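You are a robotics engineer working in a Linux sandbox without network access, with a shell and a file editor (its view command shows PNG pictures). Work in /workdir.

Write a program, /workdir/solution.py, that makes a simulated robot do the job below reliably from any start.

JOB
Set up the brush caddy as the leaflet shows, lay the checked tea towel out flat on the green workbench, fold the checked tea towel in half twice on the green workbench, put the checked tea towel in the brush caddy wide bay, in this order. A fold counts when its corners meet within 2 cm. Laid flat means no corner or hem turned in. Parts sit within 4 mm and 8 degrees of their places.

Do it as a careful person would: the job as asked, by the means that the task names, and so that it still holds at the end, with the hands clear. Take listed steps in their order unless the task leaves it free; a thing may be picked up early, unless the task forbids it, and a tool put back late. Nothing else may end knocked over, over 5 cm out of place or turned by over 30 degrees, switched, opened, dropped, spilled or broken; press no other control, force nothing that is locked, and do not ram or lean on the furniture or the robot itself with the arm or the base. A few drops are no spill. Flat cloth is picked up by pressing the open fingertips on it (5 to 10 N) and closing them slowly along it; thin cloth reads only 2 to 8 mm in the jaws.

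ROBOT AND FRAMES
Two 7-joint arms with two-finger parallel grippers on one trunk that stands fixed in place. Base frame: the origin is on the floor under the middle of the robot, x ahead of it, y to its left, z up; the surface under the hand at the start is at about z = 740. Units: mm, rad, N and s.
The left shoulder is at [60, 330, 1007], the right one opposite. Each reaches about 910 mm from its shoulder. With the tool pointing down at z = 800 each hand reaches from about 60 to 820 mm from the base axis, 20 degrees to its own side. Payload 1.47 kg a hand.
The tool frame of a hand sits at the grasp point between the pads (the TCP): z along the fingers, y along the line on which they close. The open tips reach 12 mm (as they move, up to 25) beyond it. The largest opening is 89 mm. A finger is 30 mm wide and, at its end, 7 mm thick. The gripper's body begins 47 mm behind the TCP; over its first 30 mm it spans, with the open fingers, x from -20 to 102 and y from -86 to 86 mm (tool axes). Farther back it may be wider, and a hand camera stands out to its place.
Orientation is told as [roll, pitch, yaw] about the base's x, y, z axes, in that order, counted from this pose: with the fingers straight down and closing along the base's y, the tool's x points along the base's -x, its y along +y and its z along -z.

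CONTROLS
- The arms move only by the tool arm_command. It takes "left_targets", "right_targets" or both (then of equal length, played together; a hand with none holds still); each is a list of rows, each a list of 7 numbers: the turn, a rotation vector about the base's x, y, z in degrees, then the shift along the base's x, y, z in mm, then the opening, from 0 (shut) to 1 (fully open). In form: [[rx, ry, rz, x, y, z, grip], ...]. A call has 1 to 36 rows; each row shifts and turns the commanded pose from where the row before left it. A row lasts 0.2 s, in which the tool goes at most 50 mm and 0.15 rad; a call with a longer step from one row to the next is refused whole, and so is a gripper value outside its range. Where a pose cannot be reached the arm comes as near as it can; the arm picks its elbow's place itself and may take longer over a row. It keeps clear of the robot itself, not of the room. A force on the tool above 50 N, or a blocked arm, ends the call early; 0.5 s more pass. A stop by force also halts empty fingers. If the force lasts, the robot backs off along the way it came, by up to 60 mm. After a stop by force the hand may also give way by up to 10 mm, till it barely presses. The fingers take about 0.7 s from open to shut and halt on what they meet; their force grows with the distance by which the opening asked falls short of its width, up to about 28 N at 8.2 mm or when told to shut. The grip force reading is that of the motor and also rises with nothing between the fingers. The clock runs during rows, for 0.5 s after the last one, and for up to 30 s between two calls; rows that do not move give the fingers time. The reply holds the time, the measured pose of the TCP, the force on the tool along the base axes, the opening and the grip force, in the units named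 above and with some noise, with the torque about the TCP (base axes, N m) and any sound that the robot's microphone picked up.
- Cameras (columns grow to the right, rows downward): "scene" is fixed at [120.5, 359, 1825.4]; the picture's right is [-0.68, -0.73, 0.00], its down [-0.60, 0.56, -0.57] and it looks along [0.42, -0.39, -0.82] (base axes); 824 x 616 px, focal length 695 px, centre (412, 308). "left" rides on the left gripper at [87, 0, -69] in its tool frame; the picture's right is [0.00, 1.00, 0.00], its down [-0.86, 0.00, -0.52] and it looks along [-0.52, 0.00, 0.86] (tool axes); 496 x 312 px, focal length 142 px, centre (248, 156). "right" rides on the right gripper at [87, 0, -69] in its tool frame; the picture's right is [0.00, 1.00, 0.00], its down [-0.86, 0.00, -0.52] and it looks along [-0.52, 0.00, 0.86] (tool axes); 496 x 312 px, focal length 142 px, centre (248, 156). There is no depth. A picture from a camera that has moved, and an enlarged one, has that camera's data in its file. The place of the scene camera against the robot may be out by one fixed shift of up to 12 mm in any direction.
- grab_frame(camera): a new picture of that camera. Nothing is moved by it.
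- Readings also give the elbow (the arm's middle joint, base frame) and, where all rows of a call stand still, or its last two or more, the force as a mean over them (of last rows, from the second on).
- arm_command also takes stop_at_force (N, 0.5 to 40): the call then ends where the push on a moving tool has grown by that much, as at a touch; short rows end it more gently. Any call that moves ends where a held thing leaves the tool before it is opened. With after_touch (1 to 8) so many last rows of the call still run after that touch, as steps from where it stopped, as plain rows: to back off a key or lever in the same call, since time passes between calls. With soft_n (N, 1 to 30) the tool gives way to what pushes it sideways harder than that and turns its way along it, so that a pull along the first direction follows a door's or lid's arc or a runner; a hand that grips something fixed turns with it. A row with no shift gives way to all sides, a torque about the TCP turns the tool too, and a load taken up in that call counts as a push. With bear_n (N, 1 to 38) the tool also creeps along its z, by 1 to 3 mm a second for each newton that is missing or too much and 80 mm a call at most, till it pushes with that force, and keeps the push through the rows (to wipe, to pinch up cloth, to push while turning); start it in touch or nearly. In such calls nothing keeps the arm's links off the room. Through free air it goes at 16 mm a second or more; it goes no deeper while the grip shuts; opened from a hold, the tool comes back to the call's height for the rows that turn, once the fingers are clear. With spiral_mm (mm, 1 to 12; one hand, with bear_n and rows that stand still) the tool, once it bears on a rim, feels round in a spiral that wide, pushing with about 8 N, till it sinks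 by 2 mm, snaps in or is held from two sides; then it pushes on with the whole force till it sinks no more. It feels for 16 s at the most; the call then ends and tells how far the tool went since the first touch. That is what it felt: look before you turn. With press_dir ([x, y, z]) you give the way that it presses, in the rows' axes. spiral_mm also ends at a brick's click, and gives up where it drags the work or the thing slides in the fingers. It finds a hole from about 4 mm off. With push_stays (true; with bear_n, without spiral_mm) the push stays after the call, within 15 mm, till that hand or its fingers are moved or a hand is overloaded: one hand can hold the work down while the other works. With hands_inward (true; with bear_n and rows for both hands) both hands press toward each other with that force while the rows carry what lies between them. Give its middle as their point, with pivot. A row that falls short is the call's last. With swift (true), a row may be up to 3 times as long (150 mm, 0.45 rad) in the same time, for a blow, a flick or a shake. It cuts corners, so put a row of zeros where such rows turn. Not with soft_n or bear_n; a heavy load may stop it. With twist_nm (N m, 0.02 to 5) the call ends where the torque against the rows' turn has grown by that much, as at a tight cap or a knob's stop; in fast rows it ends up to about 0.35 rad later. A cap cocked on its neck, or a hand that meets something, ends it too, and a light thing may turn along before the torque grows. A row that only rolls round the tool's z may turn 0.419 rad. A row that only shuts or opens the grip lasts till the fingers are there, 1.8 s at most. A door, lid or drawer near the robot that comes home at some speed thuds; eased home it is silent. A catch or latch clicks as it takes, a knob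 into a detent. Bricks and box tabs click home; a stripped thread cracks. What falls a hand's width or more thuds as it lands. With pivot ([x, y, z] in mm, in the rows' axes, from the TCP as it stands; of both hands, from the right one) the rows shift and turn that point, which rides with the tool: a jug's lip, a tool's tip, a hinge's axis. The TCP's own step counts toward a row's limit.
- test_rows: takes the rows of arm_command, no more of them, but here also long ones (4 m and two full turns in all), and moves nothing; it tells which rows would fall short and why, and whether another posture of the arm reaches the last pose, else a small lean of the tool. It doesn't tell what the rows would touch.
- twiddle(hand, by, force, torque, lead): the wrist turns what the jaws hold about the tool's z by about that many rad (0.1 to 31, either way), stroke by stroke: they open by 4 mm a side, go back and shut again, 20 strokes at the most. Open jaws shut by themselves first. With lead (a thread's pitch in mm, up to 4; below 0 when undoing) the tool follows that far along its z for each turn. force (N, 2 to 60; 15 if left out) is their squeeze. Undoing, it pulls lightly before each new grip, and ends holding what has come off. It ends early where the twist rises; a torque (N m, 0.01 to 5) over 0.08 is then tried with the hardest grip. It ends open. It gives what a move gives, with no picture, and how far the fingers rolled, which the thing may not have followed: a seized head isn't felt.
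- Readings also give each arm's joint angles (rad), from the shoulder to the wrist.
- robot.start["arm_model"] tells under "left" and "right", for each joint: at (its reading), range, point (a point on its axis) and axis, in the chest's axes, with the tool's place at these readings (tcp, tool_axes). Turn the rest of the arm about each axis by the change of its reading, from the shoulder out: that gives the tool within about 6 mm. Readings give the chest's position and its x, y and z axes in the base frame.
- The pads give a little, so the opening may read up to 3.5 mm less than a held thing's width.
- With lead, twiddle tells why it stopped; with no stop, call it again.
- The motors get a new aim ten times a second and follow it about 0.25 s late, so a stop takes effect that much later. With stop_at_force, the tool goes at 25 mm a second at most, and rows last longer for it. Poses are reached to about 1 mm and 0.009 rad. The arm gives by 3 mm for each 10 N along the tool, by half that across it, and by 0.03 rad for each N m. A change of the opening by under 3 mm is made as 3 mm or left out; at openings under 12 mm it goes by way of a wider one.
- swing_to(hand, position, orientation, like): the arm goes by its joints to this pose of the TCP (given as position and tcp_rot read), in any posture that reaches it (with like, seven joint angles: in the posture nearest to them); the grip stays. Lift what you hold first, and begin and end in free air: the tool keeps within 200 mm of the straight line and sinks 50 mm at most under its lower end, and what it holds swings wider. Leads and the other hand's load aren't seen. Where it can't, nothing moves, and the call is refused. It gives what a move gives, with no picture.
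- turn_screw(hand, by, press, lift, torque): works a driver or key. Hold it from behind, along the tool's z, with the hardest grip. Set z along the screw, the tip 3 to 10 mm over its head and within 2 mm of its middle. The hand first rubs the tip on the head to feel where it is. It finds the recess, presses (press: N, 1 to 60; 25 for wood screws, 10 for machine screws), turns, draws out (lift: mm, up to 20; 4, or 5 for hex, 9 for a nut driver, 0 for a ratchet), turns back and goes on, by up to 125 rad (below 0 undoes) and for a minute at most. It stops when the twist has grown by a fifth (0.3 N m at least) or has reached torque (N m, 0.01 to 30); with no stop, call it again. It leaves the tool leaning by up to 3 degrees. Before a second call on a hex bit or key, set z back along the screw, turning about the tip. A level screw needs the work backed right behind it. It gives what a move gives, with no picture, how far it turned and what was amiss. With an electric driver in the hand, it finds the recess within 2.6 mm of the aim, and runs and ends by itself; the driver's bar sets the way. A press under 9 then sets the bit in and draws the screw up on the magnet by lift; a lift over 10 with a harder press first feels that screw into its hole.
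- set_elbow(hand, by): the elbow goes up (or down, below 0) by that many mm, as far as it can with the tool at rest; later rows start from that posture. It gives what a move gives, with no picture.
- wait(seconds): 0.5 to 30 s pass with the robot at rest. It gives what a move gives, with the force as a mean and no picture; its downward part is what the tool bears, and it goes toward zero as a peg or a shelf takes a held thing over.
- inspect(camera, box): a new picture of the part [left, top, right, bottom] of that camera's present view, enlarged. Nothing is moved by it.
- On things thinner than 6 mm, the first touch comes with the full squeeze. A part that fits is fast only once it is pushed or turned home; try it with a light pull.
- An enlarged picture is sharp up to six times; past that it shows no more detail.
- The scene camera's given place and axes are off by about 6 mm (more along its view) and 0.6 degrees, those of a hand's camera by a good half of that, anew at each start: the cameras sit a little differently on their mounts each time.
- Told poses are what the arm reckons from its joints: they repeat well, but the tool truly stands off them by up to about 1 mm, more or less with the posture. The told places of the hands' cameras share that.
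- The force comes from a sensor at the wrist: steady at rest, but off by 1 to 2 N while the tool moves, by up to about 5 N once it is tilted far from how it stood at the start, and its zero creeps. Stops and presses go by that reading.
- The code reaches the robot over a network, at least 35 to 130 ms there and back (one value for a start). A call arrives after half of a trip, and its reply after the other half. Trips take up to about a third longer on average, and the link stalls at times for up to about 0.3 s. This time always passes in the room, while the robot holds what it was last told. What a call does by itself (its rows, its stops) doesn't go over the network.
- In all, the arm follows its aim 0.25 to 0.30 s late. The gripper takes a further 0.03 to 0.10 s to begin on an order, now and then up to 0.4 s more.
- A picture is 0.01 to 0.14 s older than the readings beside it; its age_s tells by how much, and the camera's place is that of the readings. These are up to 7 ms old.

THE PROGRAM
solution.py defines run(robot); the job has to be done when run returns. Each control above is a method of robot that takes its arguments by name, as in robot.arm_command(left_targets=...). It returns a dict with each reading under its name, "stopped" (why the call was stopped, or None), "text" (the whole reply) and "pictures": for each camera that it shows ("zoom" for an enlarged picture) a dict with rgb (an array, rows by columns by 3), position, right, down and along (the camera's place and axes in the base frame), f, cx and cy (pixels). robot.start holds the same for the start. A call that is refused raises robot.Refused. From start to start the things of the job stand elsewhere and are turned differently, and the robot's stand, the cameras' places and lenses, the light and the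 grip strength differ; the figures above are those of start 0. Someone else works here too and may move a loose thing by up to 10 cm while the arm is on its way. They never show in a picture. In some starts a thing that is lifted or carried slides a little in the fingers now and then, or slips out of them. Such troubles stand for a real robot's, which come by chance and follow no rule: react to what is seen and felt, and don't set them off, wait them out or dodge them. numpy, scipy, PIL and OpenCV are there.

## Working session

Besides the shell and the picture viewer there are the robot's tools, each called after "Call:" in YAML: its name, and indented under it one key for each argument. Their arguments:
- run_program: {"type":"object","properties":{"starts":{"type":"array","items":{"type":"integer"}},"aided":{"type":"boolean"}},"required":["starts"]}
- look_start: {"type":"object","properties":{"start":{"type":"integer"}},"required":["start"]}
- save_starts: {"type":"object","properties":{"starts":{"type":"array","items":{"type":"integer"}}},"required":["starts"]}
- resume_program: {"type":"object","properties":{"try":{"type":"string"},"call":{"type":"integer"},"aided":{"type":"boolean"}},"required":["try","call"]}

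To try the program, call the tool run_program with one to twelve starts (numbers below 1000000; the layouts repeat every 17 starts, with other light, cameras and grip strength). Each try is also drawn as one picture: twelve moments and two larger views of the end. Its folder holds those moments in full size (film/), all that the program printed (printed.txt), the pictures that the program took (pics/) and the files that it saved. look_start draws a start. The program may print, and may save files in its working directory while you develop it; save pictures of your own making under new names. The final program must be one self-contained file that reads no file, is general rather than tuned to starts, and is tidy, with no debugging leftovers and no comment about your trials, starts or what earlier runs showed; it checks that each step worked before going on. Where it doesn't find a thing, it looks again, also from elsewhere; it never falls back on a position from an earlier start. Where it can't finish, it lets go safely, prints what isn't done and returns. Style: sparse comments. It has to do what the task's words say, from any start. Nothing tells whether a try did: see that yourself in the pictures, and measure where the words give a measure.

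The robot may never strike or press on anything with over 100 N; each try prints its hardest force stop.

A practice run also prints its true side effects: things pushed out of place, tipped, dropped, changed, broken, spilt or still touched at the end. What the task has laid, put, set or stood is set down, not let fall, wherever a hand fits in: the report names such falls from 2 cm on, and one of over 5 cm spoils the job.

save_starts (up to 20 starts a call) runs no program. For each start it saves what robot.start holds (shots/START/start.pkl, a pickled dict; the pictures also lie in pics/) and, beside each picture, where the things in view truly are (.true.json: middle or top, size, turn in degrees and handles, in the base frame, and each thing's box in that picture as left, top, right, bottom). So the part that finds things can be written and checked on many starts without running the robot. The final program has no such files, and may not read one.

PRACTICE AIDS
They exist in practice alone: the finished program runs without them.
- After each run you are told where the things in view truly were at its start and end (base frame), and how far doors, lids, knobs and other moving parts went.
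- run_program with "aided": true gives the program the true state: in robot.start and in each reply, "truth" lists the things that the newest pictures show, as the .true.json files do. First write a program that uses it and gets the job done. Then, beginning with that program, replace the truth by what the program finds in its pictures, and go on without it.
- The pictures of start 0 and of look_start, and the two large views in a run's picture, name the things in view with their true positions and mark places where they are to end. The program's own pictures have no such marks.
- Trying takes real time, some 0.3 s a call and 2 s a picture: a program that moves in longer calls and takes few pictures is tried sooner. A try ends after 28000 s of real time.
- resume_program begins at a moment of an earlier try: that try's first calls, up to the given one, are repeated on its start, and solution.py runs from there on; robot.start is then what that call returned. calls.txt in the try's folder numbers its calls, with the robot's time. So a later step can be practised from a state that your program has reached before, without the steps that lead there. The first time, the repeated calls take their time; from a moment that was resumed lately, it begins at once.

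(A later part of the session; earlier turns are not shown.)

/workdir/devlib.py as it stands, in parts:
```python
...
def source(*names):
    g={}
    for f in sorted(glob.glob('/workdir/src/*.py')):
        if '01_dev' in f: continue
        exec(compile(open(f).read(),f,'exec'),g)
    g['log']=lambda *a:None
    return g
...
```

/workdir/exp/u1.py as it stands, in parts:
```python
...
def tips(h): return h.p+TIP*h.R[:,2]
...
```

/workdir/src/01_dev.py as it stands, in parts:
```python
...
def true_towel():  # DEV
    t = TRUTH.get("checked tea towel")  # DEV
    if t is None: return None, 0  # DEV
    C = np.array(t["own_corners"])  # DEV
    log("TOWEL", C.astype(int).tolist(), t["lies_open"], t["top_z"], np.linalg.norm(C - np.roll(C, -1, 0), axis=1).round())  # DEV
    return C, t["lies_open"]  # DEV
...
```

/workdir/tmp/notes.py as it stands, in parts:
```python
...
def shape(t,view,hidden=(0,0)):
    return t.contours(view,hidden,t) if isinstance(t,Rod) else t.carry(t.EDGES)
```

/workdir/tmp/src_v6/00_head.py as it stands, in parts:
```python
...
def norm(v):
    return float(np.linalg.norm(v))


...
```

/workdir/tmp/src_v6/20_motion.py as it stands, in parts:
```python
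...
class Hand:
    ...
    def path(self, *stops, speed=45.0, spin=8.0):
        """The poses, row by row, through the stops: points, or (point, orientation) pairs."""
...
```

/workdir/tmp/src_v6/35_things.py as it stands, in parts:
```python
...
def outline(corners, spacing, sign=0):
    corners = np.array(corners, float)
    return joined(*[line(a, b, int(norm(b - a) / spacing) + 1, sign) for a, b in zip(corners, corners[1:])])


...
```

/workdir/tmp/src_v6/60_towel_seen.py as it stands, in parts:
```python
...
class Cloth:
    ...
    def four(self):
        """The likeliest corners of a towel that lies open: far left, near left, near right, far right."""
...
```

```bash
cd /workdir && cat seq.py && for s in 0 4 7 8 13 14; do echo == $s; grep -E "^(MARK|FOUR|SPAN|TROUBLE|SAY|SITE|ENDS)" runs/079_start$s/log.txt | cut -c1-110 | head -40 | tr '\n' ';'; echo; done
```

```text
import sys,glob,cv2,numpy as np
"""seq.py run 'start:from-to ...' size"""
rows=[]; S=int(sys.argv[3]) if len(sys.argv)>3 else 330
for spec in sys.argv[2].split():
    s,r=spec.split(':'); a,b=map(int,r.split('-')); ims=[]
    for k in range(a,b+1):
        im=cv2.imread(f'runs/{sys.argv[1]}_start{s}/top{k:02d}.png')
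        if im is None: continue
        im=im[-450:,:450]; c=np.zeros((450,450,3),np.uint8); c[-im.shape[0]:,:im.shape[1]]=im; ims.append(cv2.resize(c,(S,S),interpolation=cv2.INTER_AREA))
    if not ims: continue
    cv2.putText(ims[0],s+':'+str(a),(2,16),0,.6,(255,255,255),2); rows.append(ims)
N=max(map(len,rows))
cv2.imwrite('tmp/m.png',np.vstack([np.hstack(r+[r[0]*0]*(N-len(r))) for r in rows]))
== 0
SITE [285.0, -245.0] 676.69;ENDS [507.0, -239.1] -0.41 [536.0, -458.6] 0.06;MARK draw;ENDS [391.7, -236.3] 0.4 [390.7, -592.4] -0.09;MARK tri;SPAN 394.19;MARK open;SPAN 262.04;FOUR 0.81 [-0.4, 0.3, 0.3, -0.2] [];MARK far;FOUR 0.88 [0.3, 0.4, 0.3, 0.5] ['far'];MARK near;FOUR 1.0 [0.4, 0.3, 0.3, 0.4] ['far', 'near'];SAY flat 1.0 [296, 432, 314, 315, 431, 297] [1, 7, 4, 2];MARK fold1;SPAN 281.83;SAY fold1 320 150 0.52 [9, 319, 319, 314, 314, 6] [2, 10, 7, 1];MARK spin;SAY spin 322 148 0.5 [9, 317, 317, 312, 312, 7] [2, 10, 9, 2];MARK fold2;SAY fold2 171 168 0.28 [16, 31, 11, 23, 15, 22] [5, 13, 1, 3];MARK restore;SAY before 0.28 [16, 31, 11, 23, 15, 22] [5, 13, 1, 3];MARK stow;SAY stowed 0.25 [15, 21, 7, 16, 17, 17] [14, 20, 9, 9];
== 4
SITE [285.0, -245.0] 735.84;ENDS [522.7, -319.6] 0.27 [532.4, -533.4] -0.18;MARK draw;ENDS [379.3, -246.8] 0.14 [496.9, -443.6] -0.17;MARK draw;ENDS [396.3, -241.4] 0.26 [396.0, -593.8] -0.7;MARK tri;SPAN 382.99;MARK open;SPAN 186.09;FOUR 0.69 [-0.1, 0.1, 0.4, 0.1] [];MARK far;FOUR 0.71 [-0.0, -0.4, 0.3, 0.3] ['far'];MARK brush;FOUR 0.72 [-0.1, -0.3, 0.3, 0.4] ['far', 'brush'];MARK near;FOUR 0.78 [-1.0, -0.2, 0.4, 0.4] ['far', 'brush', 'near'];MARK turn;FOUR 0.73 [-0.2, 0.2, 0.3, -1.0] ['far', 'brush', 'near', 'turn'];MARK far;FOUR 0.76 [-0.3, 0.4, 0.3, -1.0] ['far', 'brush', 'near', 'turn', 'far'];MARK near;FOUR 0.79 [-0.3, 0.3, 0.3, -1.0] ['far',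 'brush', 'near', 'turn', 'far', 'near'];MARK turn;
== 7
SITE [285.0, -245.0] 722.15;ENDS [464.7, -255.2] -0.7 [435.1, -459.3] -0.3;MARK draw;ENDS [400.3, -239.5] -0.7 [388.3, -568.1] 0.23;MARK tri;SPAN 388.81;MARK open;SPAN 240.3;FOUR 0.67 [-1.0, -1.0, -0.1, 0.0] [];MARK far;FOUR 0.73 [-1.0, -1.0, 0.4, 0.1] ['far'];MARK brush;FOUR 0.68 [-0.4, -1.0, -0.4, -0.1] ['far', 'brush'];MARK iron;FOUR 0.79 [-1.0, -1.0, 0.5, 0.3] ['far', 'brush', 'iron'];MARK far;TROUBLE the towel is out of reach;FOUR 0.79 [-1.0, -1.0, 0.5, 0.3] ['far', 'brush', 'iron', 'failed'];MARK turn;FOUR 0.73 [0.3, 0.1, -1.0, 0.5] ['far', 'brush', 'iron', 'failed', 'turn'];MARK far;FOUR 0.89 [0.4, 0.1, -1.0, 0.4] ['far', 'brush', 'iron', 'failed', 'turn', 'far'];MARK iron;FOUR 0.77 [0.3, 0.3, -1.0, 0.5] ['far', 'brush', 'iron', 'failed', 'turn', 'far', 'iron'];MARK far;
== 8
SITE [285.0, -245.0] 697.23;ENDS [433.4, -316.6] -0.46 [453.4, -550.6] 0.12;MARK draw;ENDS [382.8, -238.9] 0.02 [390.9, -601.9] -0.7;MARK tri;SPAN 409.22;MARK open;SPAN 228.16;FOUR 0.73 [-1.0, -0.3, 0.4, 0.3] [];MARK far;FOUR 0.72 [-1.0, -0.3, 0.4, 0.2] ['far'];MARK near;FOUR 0.8 [-1.0, -1.0, 0.4, 0.3] ['far', 'near'];MARK brush;FOUR 0.81 [0.1, -1.0, 0.4, 0.3] ['far', 'near', 'brush'];MARK iron;FOUR 0.66 [0.1, 0.1, 0.3, 0.3] ['far', 'near', 'brush', 'iron'];MARK far;FOUR 0.74 [-0.1, -0.1, 0.4, 0.4] ['far', 'near', 'brush', 'iron', 'far'];MARK near;FOUR 0.79 [-1.0, 0.3, 0.4, 0.4] ['far', 'near', 'brush', 'iron', 'far', 'near'];MARK turn;FOUR 0.79 [0.4, -0.5, 0.3, 0.4] ['far', 'near', 'brush', 'iron', 'far', 'near', 'turn'];MARK far;
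== 13
SITE [325.0, -245.0] 731.5;ENDS [558.2, -325.9] 0.2 [548.4, -545.3] 0.14;MARK draw;ENDS [435.3, -244.5] 0.35 [498.9, -460.6] 0.04;MARK draw;ENDS [436.1, -243.0] 0.39 [431.3, -591.9] -0.7;MARK tri;SPAN 379.42;MARK open;SPAN 257.56;FOUR 0.78 [-1.0, 0.3, 0.3, -0.2] [];MARK far;FOUR 0.85 [-0.0, 0.4, 0.2, 0.4] ['far'];MARK near;FOUR 1.0 [-0.1, 0.4, 0.3, 0.4] ['far', 'near'];SAY flat 0.99 [293, 424, 305, 317, 432, 295] [10, 1, 5, 1];MARK fold1;SPAN 268.52;SAY fold1 324 158 0.52 [31, 303, 311, 316, 324, 11] [1, 3, 8, 1];MARK spin;SAY spin 324 154 0.5 [21, 304, 313, 313, 322, 11] [1, 1, 8, 1];MARK fold2;SAY fold2 164 160 0.27 [20, 14, 5, 27, 22, 17] [4, 5, 1, 1];MARK restore;SAY before 0.27 [20, 14, 5, 27, 22, 17] [4, 5, 1, 1];MARK stow;SAY stowed 0.23 [20, 19, 5, 28, 24, 19] [12, 14, 9, 10];
== 14
SITE [325.0, -245.0] 738.52;ENDS [564.7, -392.6] 0.07 [588.7, -602.5] -0.12;MARK draw;ENDS [434.3, -248.3] 0.4 [496.7, -519.8] 0.35;MARK draw;ENDS [434.2, -241.3] 0.39 [430.1, -637.2] 0.17;MARK tri;SPAN 393.67;MARK open;SPAN 249.13;FOUR 0.89 [-0.4, 0.4, 0.1, -0.5] [];MARK far;FOUR 0.92 [0.0, 0.3, 0.2, 0.3] ['far'];MARK near;FOUR 0.97 [0.3, 0.5, 0.3, 0.4] ['far', 'near'];SAY flat 0.96 [297, 432, 301, 318, 427, 298] [1, 1, 1, 1];MARK fold1;SPAN 267.33;SAY fold1 321 151 0.52 [3, 320, 315, 317, 312, 5] [1, 2, 5, 4];MARK spin;SAY spin 323 150 0.5 [4, 318, 315, 314, 311, 3] [1, 2, 6, 5];MARK fold2;SAY fold2 170 163 0.28 [13, 27, 6, 15, 11, 22] [4, 7, 3, 1];MARK restore;SAY before 0.27 [13, 27, 6, 16, 11, 23] [4, 7, 3, 1];MARK stow;SAY stowed 0.24 [12, 26, 7, 18, 13, 22] [13, 15, 11, 9];
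```

```bash
cd /workdir && python3 seq.py 079 "0:1-6 4:1-6 7:1-6 8:1-6" 300
```

```text
(no output)
```

View /workdir/tmp/m.png

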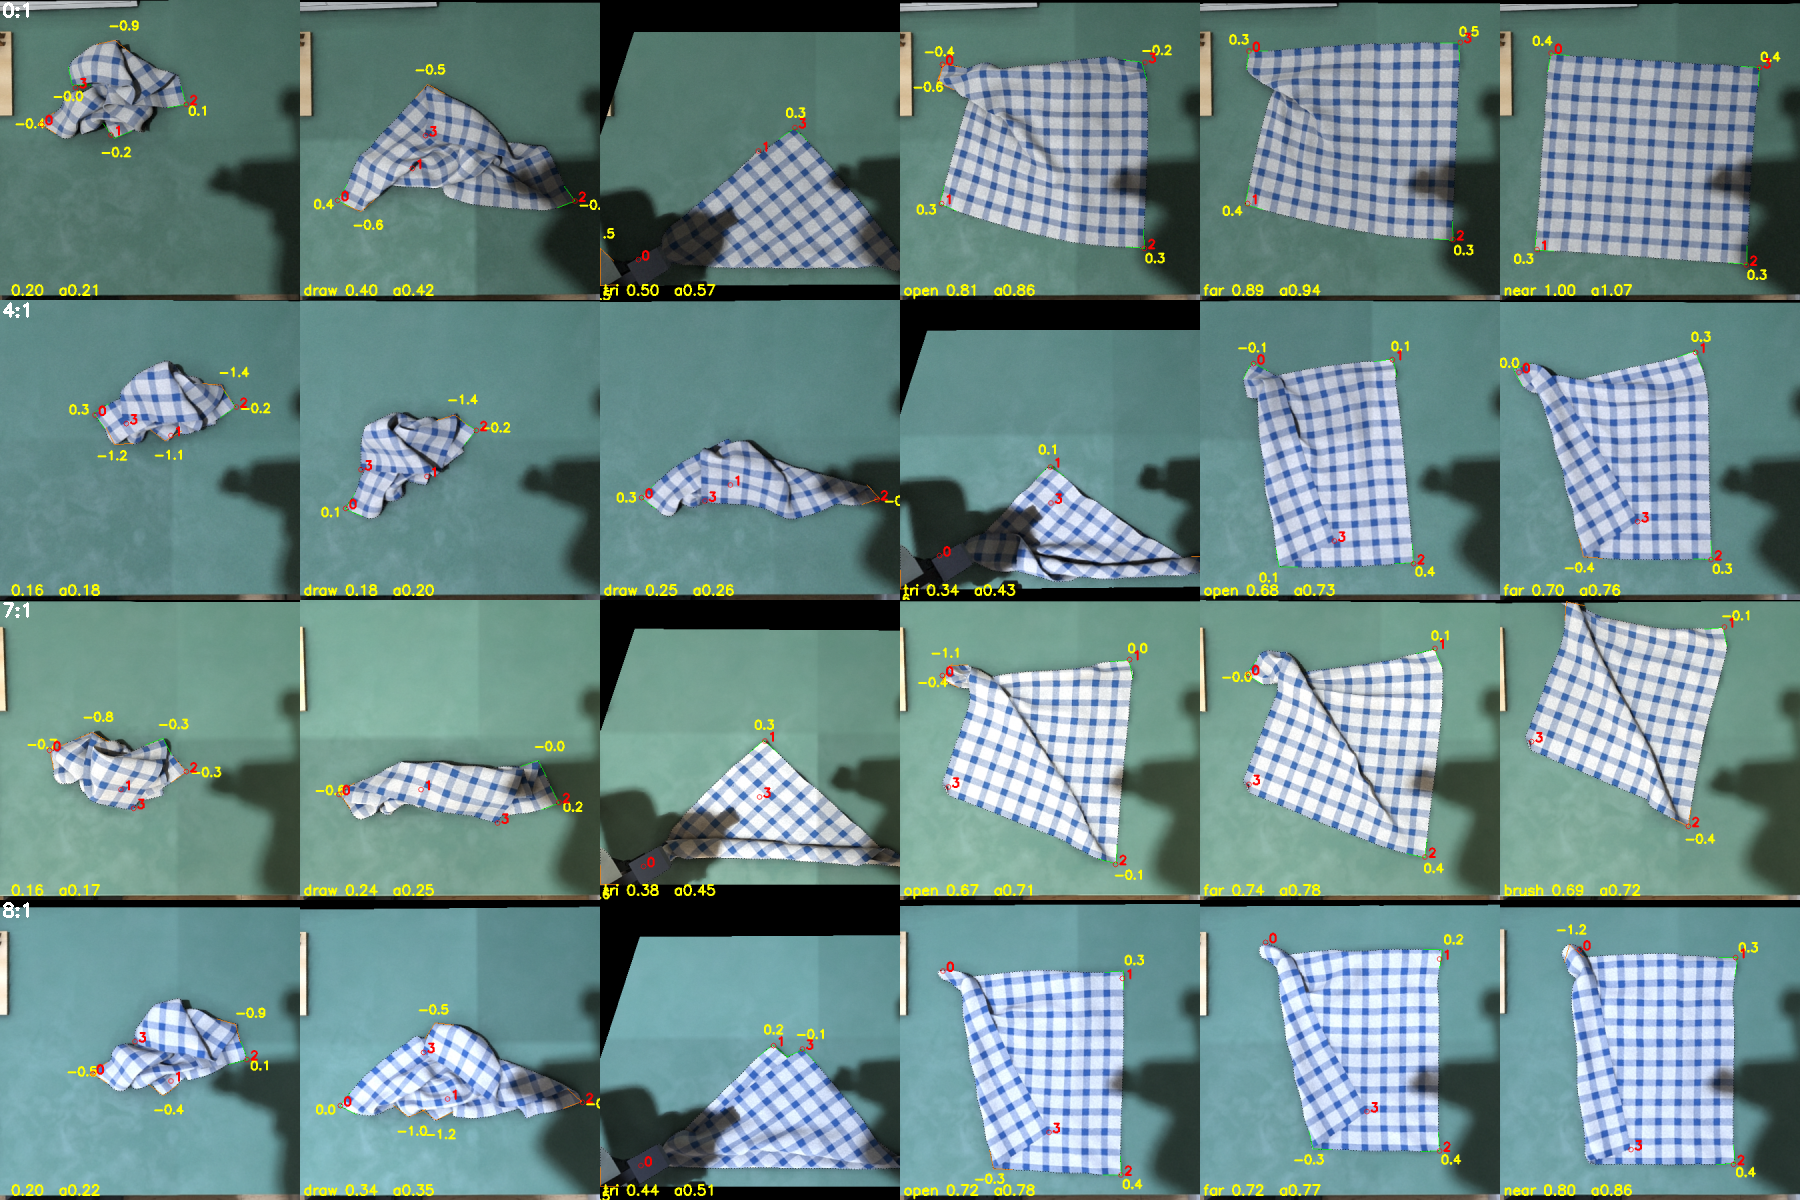

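```bash
cd /workdir && cat devlib.py; ls *.py tmp/*.py; grep -l "plan" *.py tmp/*.py; ls runs/*/plan*.json | wc -l; cat tmp/m4.py; cat mock2.py
```

```text
import pickle,glob,os
def views(d):
    out=[]
    with open(d+'/views.pkl','rb') as f:
        while True:
            try: out.append(pickle.load(f))
            except EOFError: break
    files=sorted(glob.glob(d+'/pics/*.png'))
    files=[f for f in files if not os.path.basename(f).startswith('000_')]
    if len(files)==len(out):
        for v,f in zip(out,files): v['file']=f
    return out
import numpy as np,cv2
def source(*names):
    g={}
    for f in sorted(glob.glob('/workdir/src/*.py')):
        if '01_dev' in f: continue
        exec(compile(open(f).read(),f,'exec'),g)
    g['log']=lambda *a:None
    return g
def load(g,v,mount=None):
    d=dict(v['data']); d['rgb']=cv2.imread(v['file'])[...,::-1]
    if mount is None and v.get('mount') is not None:
        mount=g['Lens'](); mount.error=v['mount'].copy()
    return g['View'](d,mount)
def things(n):
    import json
    T={}
    for f in glob.glob(f'/workdir/shots/{n%17}/pics/*.true.json'):
        for t in json.load(open(f))['things']: T[t['name']]=t
    return T
def survey_dirs():
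    return sorted(glob.glob('/workdir/runs/02[45]_*'))
def truth(d):
    import json
    return json.load(open(d+'/truth.json'))
def draw(view,contours,im=None,col=(0,255,0),s=1):
    if im is None: im=cv2.resize(view.rgb[...,::-1],None,fx=s,fy=s,interpolation=cv2.INTER_CUBIC).copy()
    for p in view.project(contours[0]): cv2.circle(im,tuple(int(round(a)) for a in (p+0.5)*s-0.5),1,col,-1)
    return im
build.py
devlib.py
mock.py
mock2.py
montage.py
rows.py
seats.py
seq.py
solution.py
t_kin.py
tmp/b1.py
tmp/b2.py
tmp/c1.py
tmp/c2.py
tmp/cal.py
tmp/close.py
tmp/cls.py
tmp/col.py
tmp/crop.py
tmp/d26.py
tmp/dbg.py
tmp/det.py
tmp/det2.py
tmp/edge.py
tmp/four.py
tmp/h1.py
tmp/heaps.py
tmp/ik1.py
tmp/k5.py
tmp/kinks.py
tmp/kk.py
tmp/l1.py
tmp/m1.py
tmp/m2.py
tmp/m3.py
tmp/m4.py
tmp/mos.py
tmp/n1.py
tmp/n2.py
tmp/n3.py
tmp/notes.py
tmp/pat.py
tmp/pics.py
tmp/plan.py
tmp/pt.py
tmp/r2.py
tmp/rect.py
tmp/sol_049.py
tmp/spies.py
tmp/tab.py
tmp/tc.py
tmp/tops.py
tmp/w.py
tmp/zs.py
tops.py
mock2.py
solution.py
tmp/crop.py
tmp/four.py
tmp/h1.py
tmp/heaps.py
tmp/kinks.py
tmp/m4.py
tmp/plan.py
tmp/sol_049.py
tmp/tc.py
592
exec(open('/workdir/tmp/m3.py').read().split("T.pinch_layers.__func__")[0])
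heap=cloth('077',1); E=heap.ends(); print([(c.tip.round(),round(c.score,2),round(g['heading'](c.inward))) for c in E],np.round(heap.plan.d['truth']['own_corners'])[::2,:2].tolist())
step('draw',lambda:print(T.draw_out(E)))
wide=fake([h+[110,8],h+[160,-42],h+[200,-150],h+[160,-300],h+[110,-350],h+[60,-300],h+[60,-42]]); E=wide.ends()
for c in E: c.score=0
T.look=lambda *a:tri
step('unfurl',lambda:T.unfurl(E))
step('far',lambda:T.smooth_hem(full,True)); step('iron',lambda:T.iron(full))
for xy in full.frame(): step('brush',lambda:T.brush(xy+18*g['unit'](full.centre-xy),xy))
g['LOG'].flush(); L=[l for l in open('log.txt') if l.startswith('DUET')]
print('least gap',min(float(l.split()[-1]) for l in L),'bad',sum('False' in l for l in L),'of',len(L),[l.strip() for l in open('log.txt') if l.startswith('SPAN')])
"""Runs the towel moves on a kinematic robot with saved plans."""
import sys,os,pickle; sys.path.insert(0,'/workdir'); sys.path.insert(0,'/workdir/tmp')
import numpy as np,cv2,json
from scipy.spatial.transform import Rotation
n=int(sys.argv[1]); D=f'/workdir/tmp/mock2/x_start{n}'; os.makedirs(D,exist_ok=True); os.chdir(D)
for f in os.listdir('.'): os.remove(f)
g={}; exec(compile(open('/workdir/solution.py').read(),'solution.py','exec'),g)
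class Robot:
    class Refused(Exception): pass
    def __init__(s):
        s.start=pickle.load(open(f'/workdir/shots/{n%17}/start.pkl','rb')); s.r=dict(s.start)
        s.ch={h:g['Chain'](s.start,h) for h in('left','right')}
    def out(s,stopped=None,**k):
        s.r['text']=''; s.r['stopped']=stopped; return dict(s.r,**k)
    def set(s,h,p,R):
        q=s.ch[h].posture(p,R)
        if q is None: print('UNREACHABLE',h,p.round()); return False
        if s.ch[h].solve(p,R) is None: print('tight',h,p.round(),round(g['split_pose'](R)[1]),q.round(1))
        s.r[h+'_joint angles']=q; s.r[h+'_position']=p; s.r[h+'_tcp_rot']=Rotation.from_matrix(R@g['TOOL_DOWN']).as_euler('xyz'); return True
    def arm_command(s,**k):
        stopped=None
        for h in('left','right'):
            rows=k.get(h+'_targets')
            if not rows: continue
            assert 1<=len(rows)<=36
            p=np.array(s.r[h+'_position'],float); R=Rotation.from_euler('xyz',s.r[h+'_tcp_rot']).as_matrix()@g['TOOL_DOWN']
            for r in rows:
                m=3 if k.get('swift') else 1
                assert np.linalg.norm(r[3:6])<=50*m and np.radians(np.linalg.norm(r[:3]))<=0.15*m and 0<=r[6]<=1,r
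                p=p+r[3:6]; R=Rotation.from_rotvec(np.radians(r[:3])).as_matrix()@R
            if 'stop_at_force' in k:
                stopped='touch'; p[2]=max(p[2],766)
                if rows[0][4]<-5: p[1]+=50
            s.set(h,p,R); s.r[h+'_opening']=max(rows[-1][6]*88.8,2)
        s.r['clock']+=0.2*len(rows or k['left_targets'])+0.5
        return s.out(stopped)
    def swing_to(s,hand,position,orientation,like): s.set(hand,np.array(position),Rotation.from_euler('xyz',orientation).as_matrix()@g['TOOL_DOWN']); return s.out()
    def set_elbow(s,**k): return s.out()
    def wait(s,**k): return s.out()
g['note_air']=lambda s:None
class P(g['Plan']):
    def __init__(s,f):
        s.rgb=np.float32(cv2.imread(f.replace('json','png'))[...,::-1]); d=json.load(open(f)); s.origin=np.array(d['origin']); s.d=d
        s.xy=s.origin-np.stack(np.mgrid[:s.rgb.shape[0],:s.rgb.shape[1]],-1); s.seen=s.rgb.sum(-1)>0
def cloth(run,k):
    p=P(f'/workdir/runs/{run}_start{n}/plan{k:02d}.json'); return g['Cloth'](p,p.seen&(p.xy[...,0]>p.xy[...,0].min()+12))
robot=Robot(); rig,S,R=g['load_state'](robot); T=g['Towel'](S)
def step(name,f):
    t=robot.r['clock']
    try: f(); print(name,'ok %.0fs'%(robot.r['clock']-t))
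    except g['Failed'] as e: print(name,'Failed',e)
exec(open('/workdir/'+sys.argv[2]).read())
```

```bash
cd /workdir && cat tmp/m3.py; cat > tmp/cl.py <<'EOF'
import sys; sys.path.insert(0,'/workdir')
import devlib,json,glob,cv2,numpy as np
g=devlib.source()
class P(g['Plan']):
    def __init__(s,f):
        s.rgb=np.float32(cv2.imread(f.replace('json','png'))[...,::-1]); d=json.load(open(f)); s.origin=np.array(d['origin']); s.d=d
        s.xy=s.origin-np.stack(np.mgrid[:s.rgb.shape[0],:s.rgb.shape[1]],-1); s.seen=s.rgb.sum(-1)>0
def load(f):
    p=P(f); n=int(f.split('start')[1].split('/')[0])%17
    front=303 if n in(13,14) else 253 if n in(0,4,5,7,8,11) else 203
    return g['Cloth'](p,p.seen&(p.xy[...,0]>front+4))
EOF
cat > tmp/fl.py <<'EOF'
from cl import *
rows=[]
for f in sorted(glob.glob('/workdir/runs/*/plan*.json')):
    d=json.load(open(f)); t=d['truth']
    if not t or t['lies_open']<0.9: continue
    c=load(f)
    if not c.found: continue
    F=c.four(); tips=np.array([k.tip for k in F]); n=len(c.outline)
    idx=[np.argmin(np.linalg.norm(c.outline-p,axis=1)) for p in tips]; bows=[];sides=[];rough=[]
    for k in range(4):
        a,b=idx[k],idx[(k+1)%4]; pts=c.outline[(a+np.arange(6,max((b-a)%n-6,9)))%n]; u=g['unit'](tips[(k+1)%4]-tips[k]); dev=(pts-tips[k])@g['perp'](u); s=(pts-tips[k])@u
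        bows.append(dev[np.abs(dev).argmax()]); sides.append(np.linalg.norm(tips[(k+1)%4]-tips[k])); rough.append(np.abs(dev-np.polyval(np.polyfit(s,dev,2),s)).max())
    C=np.array(t['own_corners']); miss=[np.linalg.norm(C[:,:2]-p,axis=1).min() for p in tips]
    rows.append((t['lies_open'],'%s %s %.2f a%.3f sc %s side %s bow %s ro %.1f z %s miss %d top %d'%(f.split('/')[-2].replace('_start','_'),f[-7:-5],t['lies_open'],c.area/93600,np.round([k.score for k in F],1).tolist(),np.round(sides).astype(int).tolist(),np.round(bows).astype(int).tolist(),max(rough),(C[:,2]-740).round().astype(int).tolist(),max(miss),t['top_z']-740)))
for r in sorted(rows): print(r[1])
EOF
cd tmp && time python3 fl.py
```

```text
g['spy']=lambda *a,**k:None
def fake(poly):
    p=g['Plan'].__new__(g['Plan']); p.origin=np.array([T.home[0]+440,-180.]); rows,cols=560,700
    p.xy=p.origin-np.stack(np.mgrid[:rows,:cols],-1); p.seen=np.ones((rows,cols),bool); p.rgb=np.zeros((rows,cols,3),np.float32)+np.float32([60,130,70])
    m=np.zeros((rows,cols),np.uint8); cv2.fillPoly(m,[np.int32((p.origin-np.array(poly))[:,::-1])],1)
    k=((p.xy[...,0]//15)%2+(p.xy[...,1]//15)%2)/2; col=np.float32([220,220,220])*(1-k[...,None])+np.float32([40,70,170])*k[...,None]
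    p.rgb[m>0]=col[m>0]; return g['Cloth'](p,p.seen)
h=T.home; print('start',n,'front',round(S.front),'home',h.round(),'back',round(T.back))
rect=lambda x0,x1,y0,y1:[h+[x0,y0],h+[x1,y0],h+[x1,y1],h+[x0,y1]]
full=fake(rect(0,305,0,-300)); kite=fake([h+[75,-5],h+[200,-220],h+[145,-410],h+[30,-230]]); tri=fake([h+[20,0],h+[225,-190],h+[20,-400]])
strip=fake(rect(5,160,0,-300)); strip2=fake(rect(5,305,-75,-235)); stack=fake(rect(10,160,-75,-235))
T.pinch_layers.__func__.__defaults__
old=g['Hand'].opening
T.look=lambda *a:tri
step('kite',lambda:T.lay_kite(h+[150,-300],np.array([0,1.])))
step('tri',lambda:(T.lay_triangle(kite),T.take_side_corner())); step('open',T.lay_open)
step('far',lambda:T.smooth_hem(full,True)); step('near',lambda:T.smooth_hem(full,False)); step('comb',lambda:T.comb(full))
step('ccw',lambda:T.turn_round(full.centre,90)); step('cw',lambda:T.turn_round(full.centre,-90))
step('fold1',lambda:T.fold_across(full)); step('spin',lambda:T.turn_round(strip.centre,90))
pl=T.pinch_layers; T.pinch_layers=lambda a,b,c,d,e:pl(a,b,c,1,99)
step('fold2',lambda:T.fold_again(strip2)); step('push',lambda:T.push_aside(stack,-400))
S.caddy.xy[1]-=R.moved['caddy']; step('stow',lambda:T.stow(stack))
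g['LOG'].flush(); L=[l for l in open('log.txt') if l.startswith('DUET')]
print('least gap',min(float(l.split()[-1]) for l in L),'bad',sum('False' in l for l in L),'of',len(L))
048_8 04 0.90 a0.907 sc [-0.1, 0.2, -1.0, 0.4] side [264, 300, 274, 324] bow [9, 16, -5, -24] ro 8.1 z [2, 1, 1, 1] miss 22 top 24
049_3 09 0.90 a0.899 sc [-1.0, -0.0, 0.2, 0.4] side [256, 310, 290, 270] bow [-33, 6, -4, -23] ro 11.3 z [2, 10, 9, 1] miss 20 top 10
049_8 09 0.90 a0.898 sc [0.2, 0.1, -1.0, 0.4] side [289, 299, 266, 294] bow [-4, -21, -3, 4] ro 11.9 z [2, 1, 1, 1] miss 26 top 8
077_8 05 0.90 a0.908 sc [0.3, -0.3, 0.3, -1.0] side [306, 250, 297, 291] bow [-13, -4, -25, 5] ro 14.6 z [1, 1, 1, 3] miss 64 top 22
079_7 10 0.90 a0.893 sc [0.4, 0.1, -1.0, 0.4] side [297, 256, 284, 317] bow [-2, 16, -10, 3] ro 8.2 z [8, 5, 2, 9] miss 10 top 23
049_0 04 0.91 a0.909 sc [-1.0, 0.2, 0.0, 0.3] side [295, 283, 298, 289] bow [-6, 11, 7, -9] ro 4.1 z [1, 10, 4, 4] miss 8 top 19
054_8 03 0.91 a0.913 sc [0.4, -0.3, 0.1, -1.0] side [283, 297, 276, 294] bow [-4, -4, -4, -15] ro 9.6 z [2, 8, 5, 16] miss 30 top 16
077_0 05 0.91 a0.896 sc [-0.1, 0.3, 0.2, 0.4] side [280, 283, 291, 317] bow [20, -5, -2, -6] ro 6.8 z [3, 5, 1, 1] miss 25 top 17
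077_0 06 0.91 a0.911 sc [0.0, 0.3, 0.3, 0.4] side [280, 291, 297, 316] bow [20, 1, -2, -7] ro 7.0 z [2, 4, 1, 1] miss 26 top 18
077_0 07 0.91 a0.903 sc [0.1, 0.3, 0.3, 0.4] side [282, 291, 296, 320] bow [22, -2, -2, 2] ro 6.7 z [2, 5, 8, 1] miss 27 top 20
077_0 08 0.91 a0.904 sc [0.3, 0.3, 0.4, 0.1] side [284, 296, 316, 285] bow [3, -3, 2, 19] ro 7.9 z [2, 4, 5, 1] miss 26 top 22
077_7 08 0.91 a0.920 sc [-1.0, 0.3, 0.4, 0.3] side [238, 296, 288, 322] bow [-3, -6, 4, -32] ro 9.5 z [1, 1, 9, 2] miss 45 top 13
079_14 06 0.91 a0.921 sc [0.0, 0.3, 0.2, 0.3] side [291, 308, 296, 290] bow [-11, -3, -11, 28] ro 6.8 z [1, 1, 1, 1] miss 1 top 17
058_8 01 0.92 a0.915 sc [0.4, 0.2, 0.1, 0.1] side [287, 299, 291, 292] bow [-2, 3, -4, 2] ro 3.3 z [2, 9, 5, 18] miss 29 top 18
077_14 12 0.92 a0.927 sc [-0.3, 0.1, 0.3, 0.3] side [284, 305, 269, 303] bow [-4, -6, 19, -11] ro 11.5 z [8, 1, 1, 5] miss 6 top 18
048_13 07 0.93 a0.953 sc [-1.0, 0.0, 0.2, 0.3] side [282, 306, 282, 312] bow [-7, 5, 4, -9] ro 3.9 z [3, 3, 1, 9] miss 4 top 17
048_8 06 0.93 a0.921 sc [0.3, 0.3, 0.3, 0.3] side [272, 313, 280, 319] bow [25, -3, 7, -12] ro 8.1 z [4, 4, 7, 9] miss 5 top 26
049_4 10 0.93 a0.935 sc [-1.0, -0.3, 0.3, 0.3] side [290, 313, 288, 275] bow [-33, 8, 3, -5] ro 12.7 z [17, 3, 1, 5] miss 34 top 17
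049_8 04 0.93 a0.930 sc [0.3, -0.1, -1.0, 0.3] side [300, 283, 282, 293] bow [5, -22, -2, -7] ro 12.5 z [1, 1, 1, 1] miss 27 top 18
076_8 02 0.93 a0.930 sc [-0.2, 0.3, -0.5, -0.1] side [285, 296, 300, 281] bow [-10, -7, -5, 8] ro 5.2 z [1, 1, 1, 1] miss 9 top 21
077_0 09 0.93 a0.928 sc [0.1, 0.3, 0.4, 0.2] side [283, 295, 315, 296] bow [-2, -2, 4, 11] ro 3.3 z [2, 5, 2, 1] miss 25 top 16
048_2 07 0.94 a0.946 sc [0.4, -0.0, 0.3, -1.0] side [308, 279, 299, 293] bow [-5, 10, -6, -8] ro 2.8 z [4, 4, 1, 1] miss 2 top 18
049_1 05 0.94 a0.955 sc [0.3, -0.2, 0.2, 0.3] side [286, 301, 292, 324] bow [7, 11, -6, -5] ro 5.1 z [5, 21, 1, 2] miss 12 top 21
077_4 06 0.94 a0.943 sc [0.2, -1.0, 0.4, -1.0] side [286, 293, 269, 300] bow [4, -23, -3, -17] ro 11.9 z [3, 14, 1, 14] miss 37 top 14
049_6 09 0.95 a0.959 sc [0.1, 0.4, 0.4, 0.2] side [267, 318, 292, 321] bow [5, 2, 3, -7] ro 3.7 z [6, 1, 1, 1] miss 17 top 23
048_3 07 0.96 a0.970 sc [0.4, 0.4, 0.4, 0.4] side [306, 288, 308, 297] bow [4, -4, -3, -2] ro 2.9 z [3, 20, 1, 2] miss 7 top 20
049_2 05 0.96 a0.970 sc [0.4, 0.3, 0.0, 0.3] side [315, 293, 299, 294] bow [-4, 7, -3, 3] ro 4.4 z [3, 1, 1, 1] miss 16 top 19
049_7 11 0.96 a0.962 sc [0.4, -0.0, 0.3, 0.3] side [311, 294, 306, 292] bow [5, 4, 5, 3] ro 4.2 z [7, 1, 7, 1] miss 2 top 12
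077_4 11 0.96 a0.971 sc [0.2, -1.0, 0.2, 0.3] side [287, 296, 314, 292] bow [-3, -21, 5, 7] ro 7.8 z [6, 16, 7, 17] miss 21 top 18
077_4 13 0.96 a0.972 sc [0.3, -1.0, 0.1, 0.4] side [294, 293, 310, 293] bow [3, -17, -6, 6] ro 6.9 z [7, 18, 6, 17] miss 20 top 18
079_14 07 0.96 a0.970 sc [0.3, 0.5, 0.3, 0.4] side [297, 318, 298, 302] bow [-5, 1, -6, 19] ro 4.4 z [1, 1, 1, 1] miss 0 top 18
049_3 10 0.97 a0.968 sc [-1.0, 0.2, 0.4, 0.3] side [296, 314, 297, 282] bow [-23, 5, -3, 4] ro 12.4 z [2, 10, 5, 1] miss 25 top 12
049_4 11 0.97 a0.979 sc [-1.0, 0.1, 0.4, 0.3] side [293, 318, 298, 279] bow [-29, 4, 3, -5] ro 12.2 z [10, 5, 1, 8] miss 33 top 15
061_8 01 0.97 a0.981 sc [0.3, 0.4, 0.2, 0.1] side [295, 317, 292, 300] bow [2, -6, 2, -5] ro 5.2 z [1, 1, 1, 1] miss 2 top 12
075_8 01 0.97 a0.971 sc [0.3, 0.2, -1.0, 0.4] side [315, 294, 270, 295] bow [-3, -28, -4, 2] ro 13.3 z [1, 1, 1, 1] miss 30 top 14
076_8 03 0.97 a0.968 sc [-0.0, 0.2, -1.0, 0.3] side [305, 289, 309, 288] bow [-7, -6, -8, 6] ro 4.6 z [1, 1, 1, 1] miss 3 top 13
049_12 05 0.98 a0.983 sc [0.4, 0.2, 0.4, 0.4] side [290, 307, 295, 316] bow [3, 2, -5, 3] ro 2.8 z [13, 7, 7, 2] miss 4 top 13
049_13 05 0.98 a0.996 sc [0.3, 0.3, 0.2, 0.3] side [297, 315, 297, 315] bow [-3, 3, 1, 3] ro 2.2 z [13, 1, 4, 1] miss 4 top 13
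049_8 05 0.98 a0.973 sc [0.4, 0.0, -1.0, 0.4] side [313, 275, 304, 294] bow [4, -9, -15, 2] ro 9.1 z [1, 1, 1, 1] miss 18 top 14
049_8 06 0.98 a0.983 sc [0.4, 0.2, -1.0, 0.4] side [309, 299, 291, 295] bow [5, -23, -3, 1] ro 13.3 z [1, 1, 1, 1] miss 24 top 7
052_8 01 0.98 a0.981 sc [0.3, 0.2, -1.0, 0.4] side [308, 298, 291, 294] bow [5, -23, -3, 2] ro 12.9 z [1, 1, 1, 1] miss 23 top 7
053_8 01 0.98 a0.981 sc [0.3, 0.2, -1.0, 0.4] side [308, 299, 292, 295] bow [5, -23, -4, 1] ro 13.0 z [1, 1, 1, 1] miss 23 top 7
054_8 01 0.98 a0.981 sc [0.4, 0.2, -1.0, 0.4] side [309, 299, 291, 295] bow [5, -23, -3, 1] ro 13.3 z [1, 1, 1, 1] miss 23 top 7
077_14 13 0.98 a0.977 sc [0.2, 0.4, 0.3, 0.3] side [294, 316, 294, 305] bow [1, 3, -3, 5] ro 2.4 z [8, 1, 1, 4] miss 1 top 10
049_0 05 0.99 a0.984 sc [0.3, 0.2, 0.3, 0.3] side [313, 297, 310, 298] bow [4, 3, 5, 2] ro 2.5 z [1, 11, 2, 2] miss 9 top 11
049_1 06 0.99 a1.006 sc [0.3, 0.1, 0.1, 0.3] side [299, 307, 297, 322] bow [-4, 5, -5, 2] ro 3.4 z [4, 23, 1, 2] miss 14 top 23
049_6 10 0.99 a0.987 sc [-0.0, 0.3, 0.4, 0.3] side [291, 318, 295, 310] bow [-8, 2, 2, 4] ro 4.9 z [4, 1, 1, 1] miss 1 top 7
060_8 02 0.99 a0.988 sc [0.3, 0.3, -1.0, 0.4] side [315, 288, 307, 293] bow [-4, -4, -9, 3] ro 6.3 z [1, 1, 1, 1] miss 2 top 14
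072_8 01 0.99 a0.988 sc [0.3, 0.2, -1.0, 0.4] side [315, 288, 306, 293] bow [-4, -5, -9, 3] ro 6.0 z [1, 1, 1, 1] miss 2 top 14
073_8 01 0.99 a0.988 sc [0.3, 0.2, -1.0, 0.4] side [315, 288, 306, 293] bow [-4, -5, -9, 3] ro 6.0 z [1, 1, 1, 1] miss 2 top 14
076_8 01 0.99 a0.991 sc [0.3, 0.2, -1.0, 0.3] side [315, 290, 305, 294] bow [-4, -5, -9, 3] ro 5.9 z [1, 1, 1, 1] miss 4 top 14
079_13 07 0.99 a0.996 sc [-0.1, 0.4, 0.3, 0.4] side [292, 319, 297, 313] bow [-4, 3, 4, 3] ro 2.2 z [10, 1, 5, 1] miss 8 top 10
079_0 06 1.00 a1.000 sc [0.4, 0.3, 0.3, 0.4] side [296, 319, 296, 314] bow [-3, 2, 4, 2] ro 1.4 z [1, 7, 4, 2] miss 3 top 7
real	0m4.791s
user	0m4.306s
sys	0m0.296s
```

```bash
cd /workdir && for d in runs/079_start*; do echo $d $(grep -h -E "^(BENCH|SITE)" $d/log.txt | tr '\n' ' '); done; python3 - <<'EOF'
import cv2,numpy as np
ims=[cv2.imread(f'runs/079_start{s}/plan01.png') for s in (1,2,3,6,10,15)]
H=max(i.shape[0] for i in ims); W=max(i.shape[1] for i in ims)
ims=[cv2.copyMakeBorder(i,H-i.shape[0],6,0,W-i.shape[1]+6,0) for i in ims]
cv2.imwrite('tmp/m.png',np.vstack([np.hstack(ims[:3]),np.hstack(ims[3:])]))
EOF
```

```text
runs/079_start0 BENCH 252.0 298.0 SITE [285.0, -245.0] 676.69
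runs/079_start1 BENCH 207.0 247.0 SITE [285.0, -245.0] 681.1
runs/079_start10 BENCH 207.0 196.0 SITE [266.1, -245.0] 626.09
runs/079_start13 BENCH 300.0 247.0 SITE [325.0, -245.0] 731.5
runs/079_start14 BENCH 300.0 199.0 SITE [325.0, -245.0] 738.52
runs/079_start15 BENCH 201.0 196.0 SITE [262.0, -245.0] 615.8
runs/079_start2 BENCH 204.0 247.0 SITE [263.8, -245.0] 623.75
runs/079_start3 BENCH 207.0 247.0 SITE [285.0, -245.0] 654.07
runs/079_start4 BENCH 252.0 346.0 SITE [285.0, -245.0] 735.84
runs/079_start6 BENCH 207.0 247.0 BENCH 201.0 247.0 SITE [285.0, -245.0] 647.64
runs/079_start7 BENCH 252.0 295.0 SITE [285.0, -245.0] 722.15
runs/079_start8 BENCH 252.0 298.0 BENCH 252.0 298.0 SITE [285.0, -245.0] 697.23
```

View /workdir/tmp/m.png

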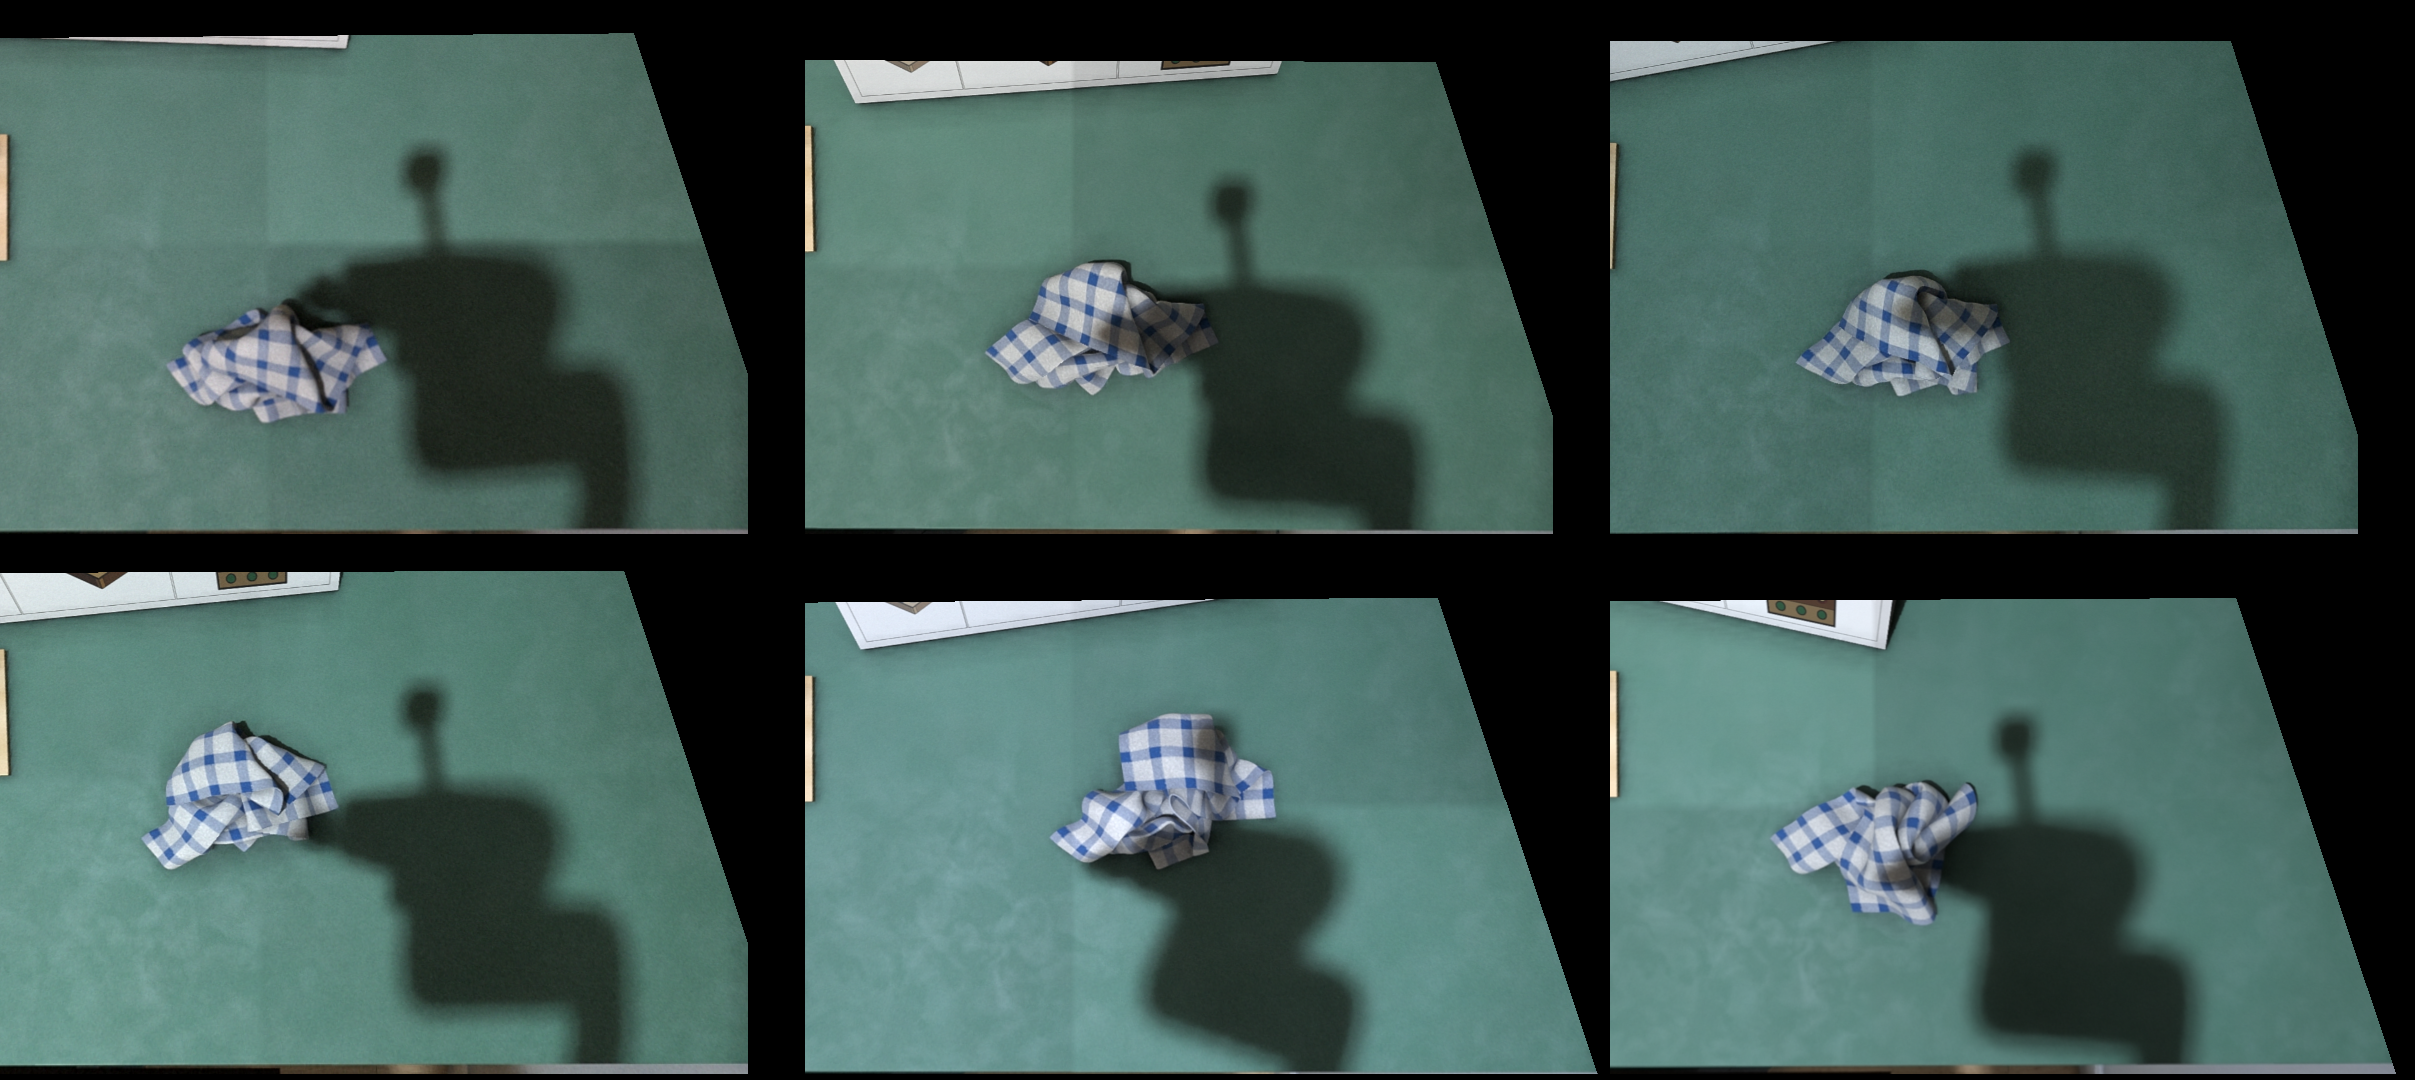

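```bash
cd /workdir && for d in runs/0[4-9]*; do n=${d##*start}; for v in $(grep -h -E "^BENCH" $d/log.txt 2>/dev/null | cut -d' ' -f2); do echo "$((n%17)) $v"; done; done | sort -n | uniq -c | awk '{printf "%s:%s(x%s) ", $2,$3,$1}'; grep -h -E "^BENCH 21" runs/*/log.txt -l
```

```text
0:252.0(x3) 0:255.0(x1) 1:201.0(x1) 1:207.0(x4) 2:204.0(x4) 3:201.0(x1) 3:204.0(x2) 3:207.0(x4) 4:252.0(x5) 5:252.0(x1) 6:201.0(x2) 6:204.0(x18) 6:207.0(x5) 7:252.0(x4) 8:252.0(x5) 9:204.0(x1) 10:201.0(x1) 10:207.0(x4) 12:204.0(x2) 13:300.0(x5) 14:300.0(x3) 15:201.0(x1) 15:204.0(x4) 15:207.0(x1) 
```

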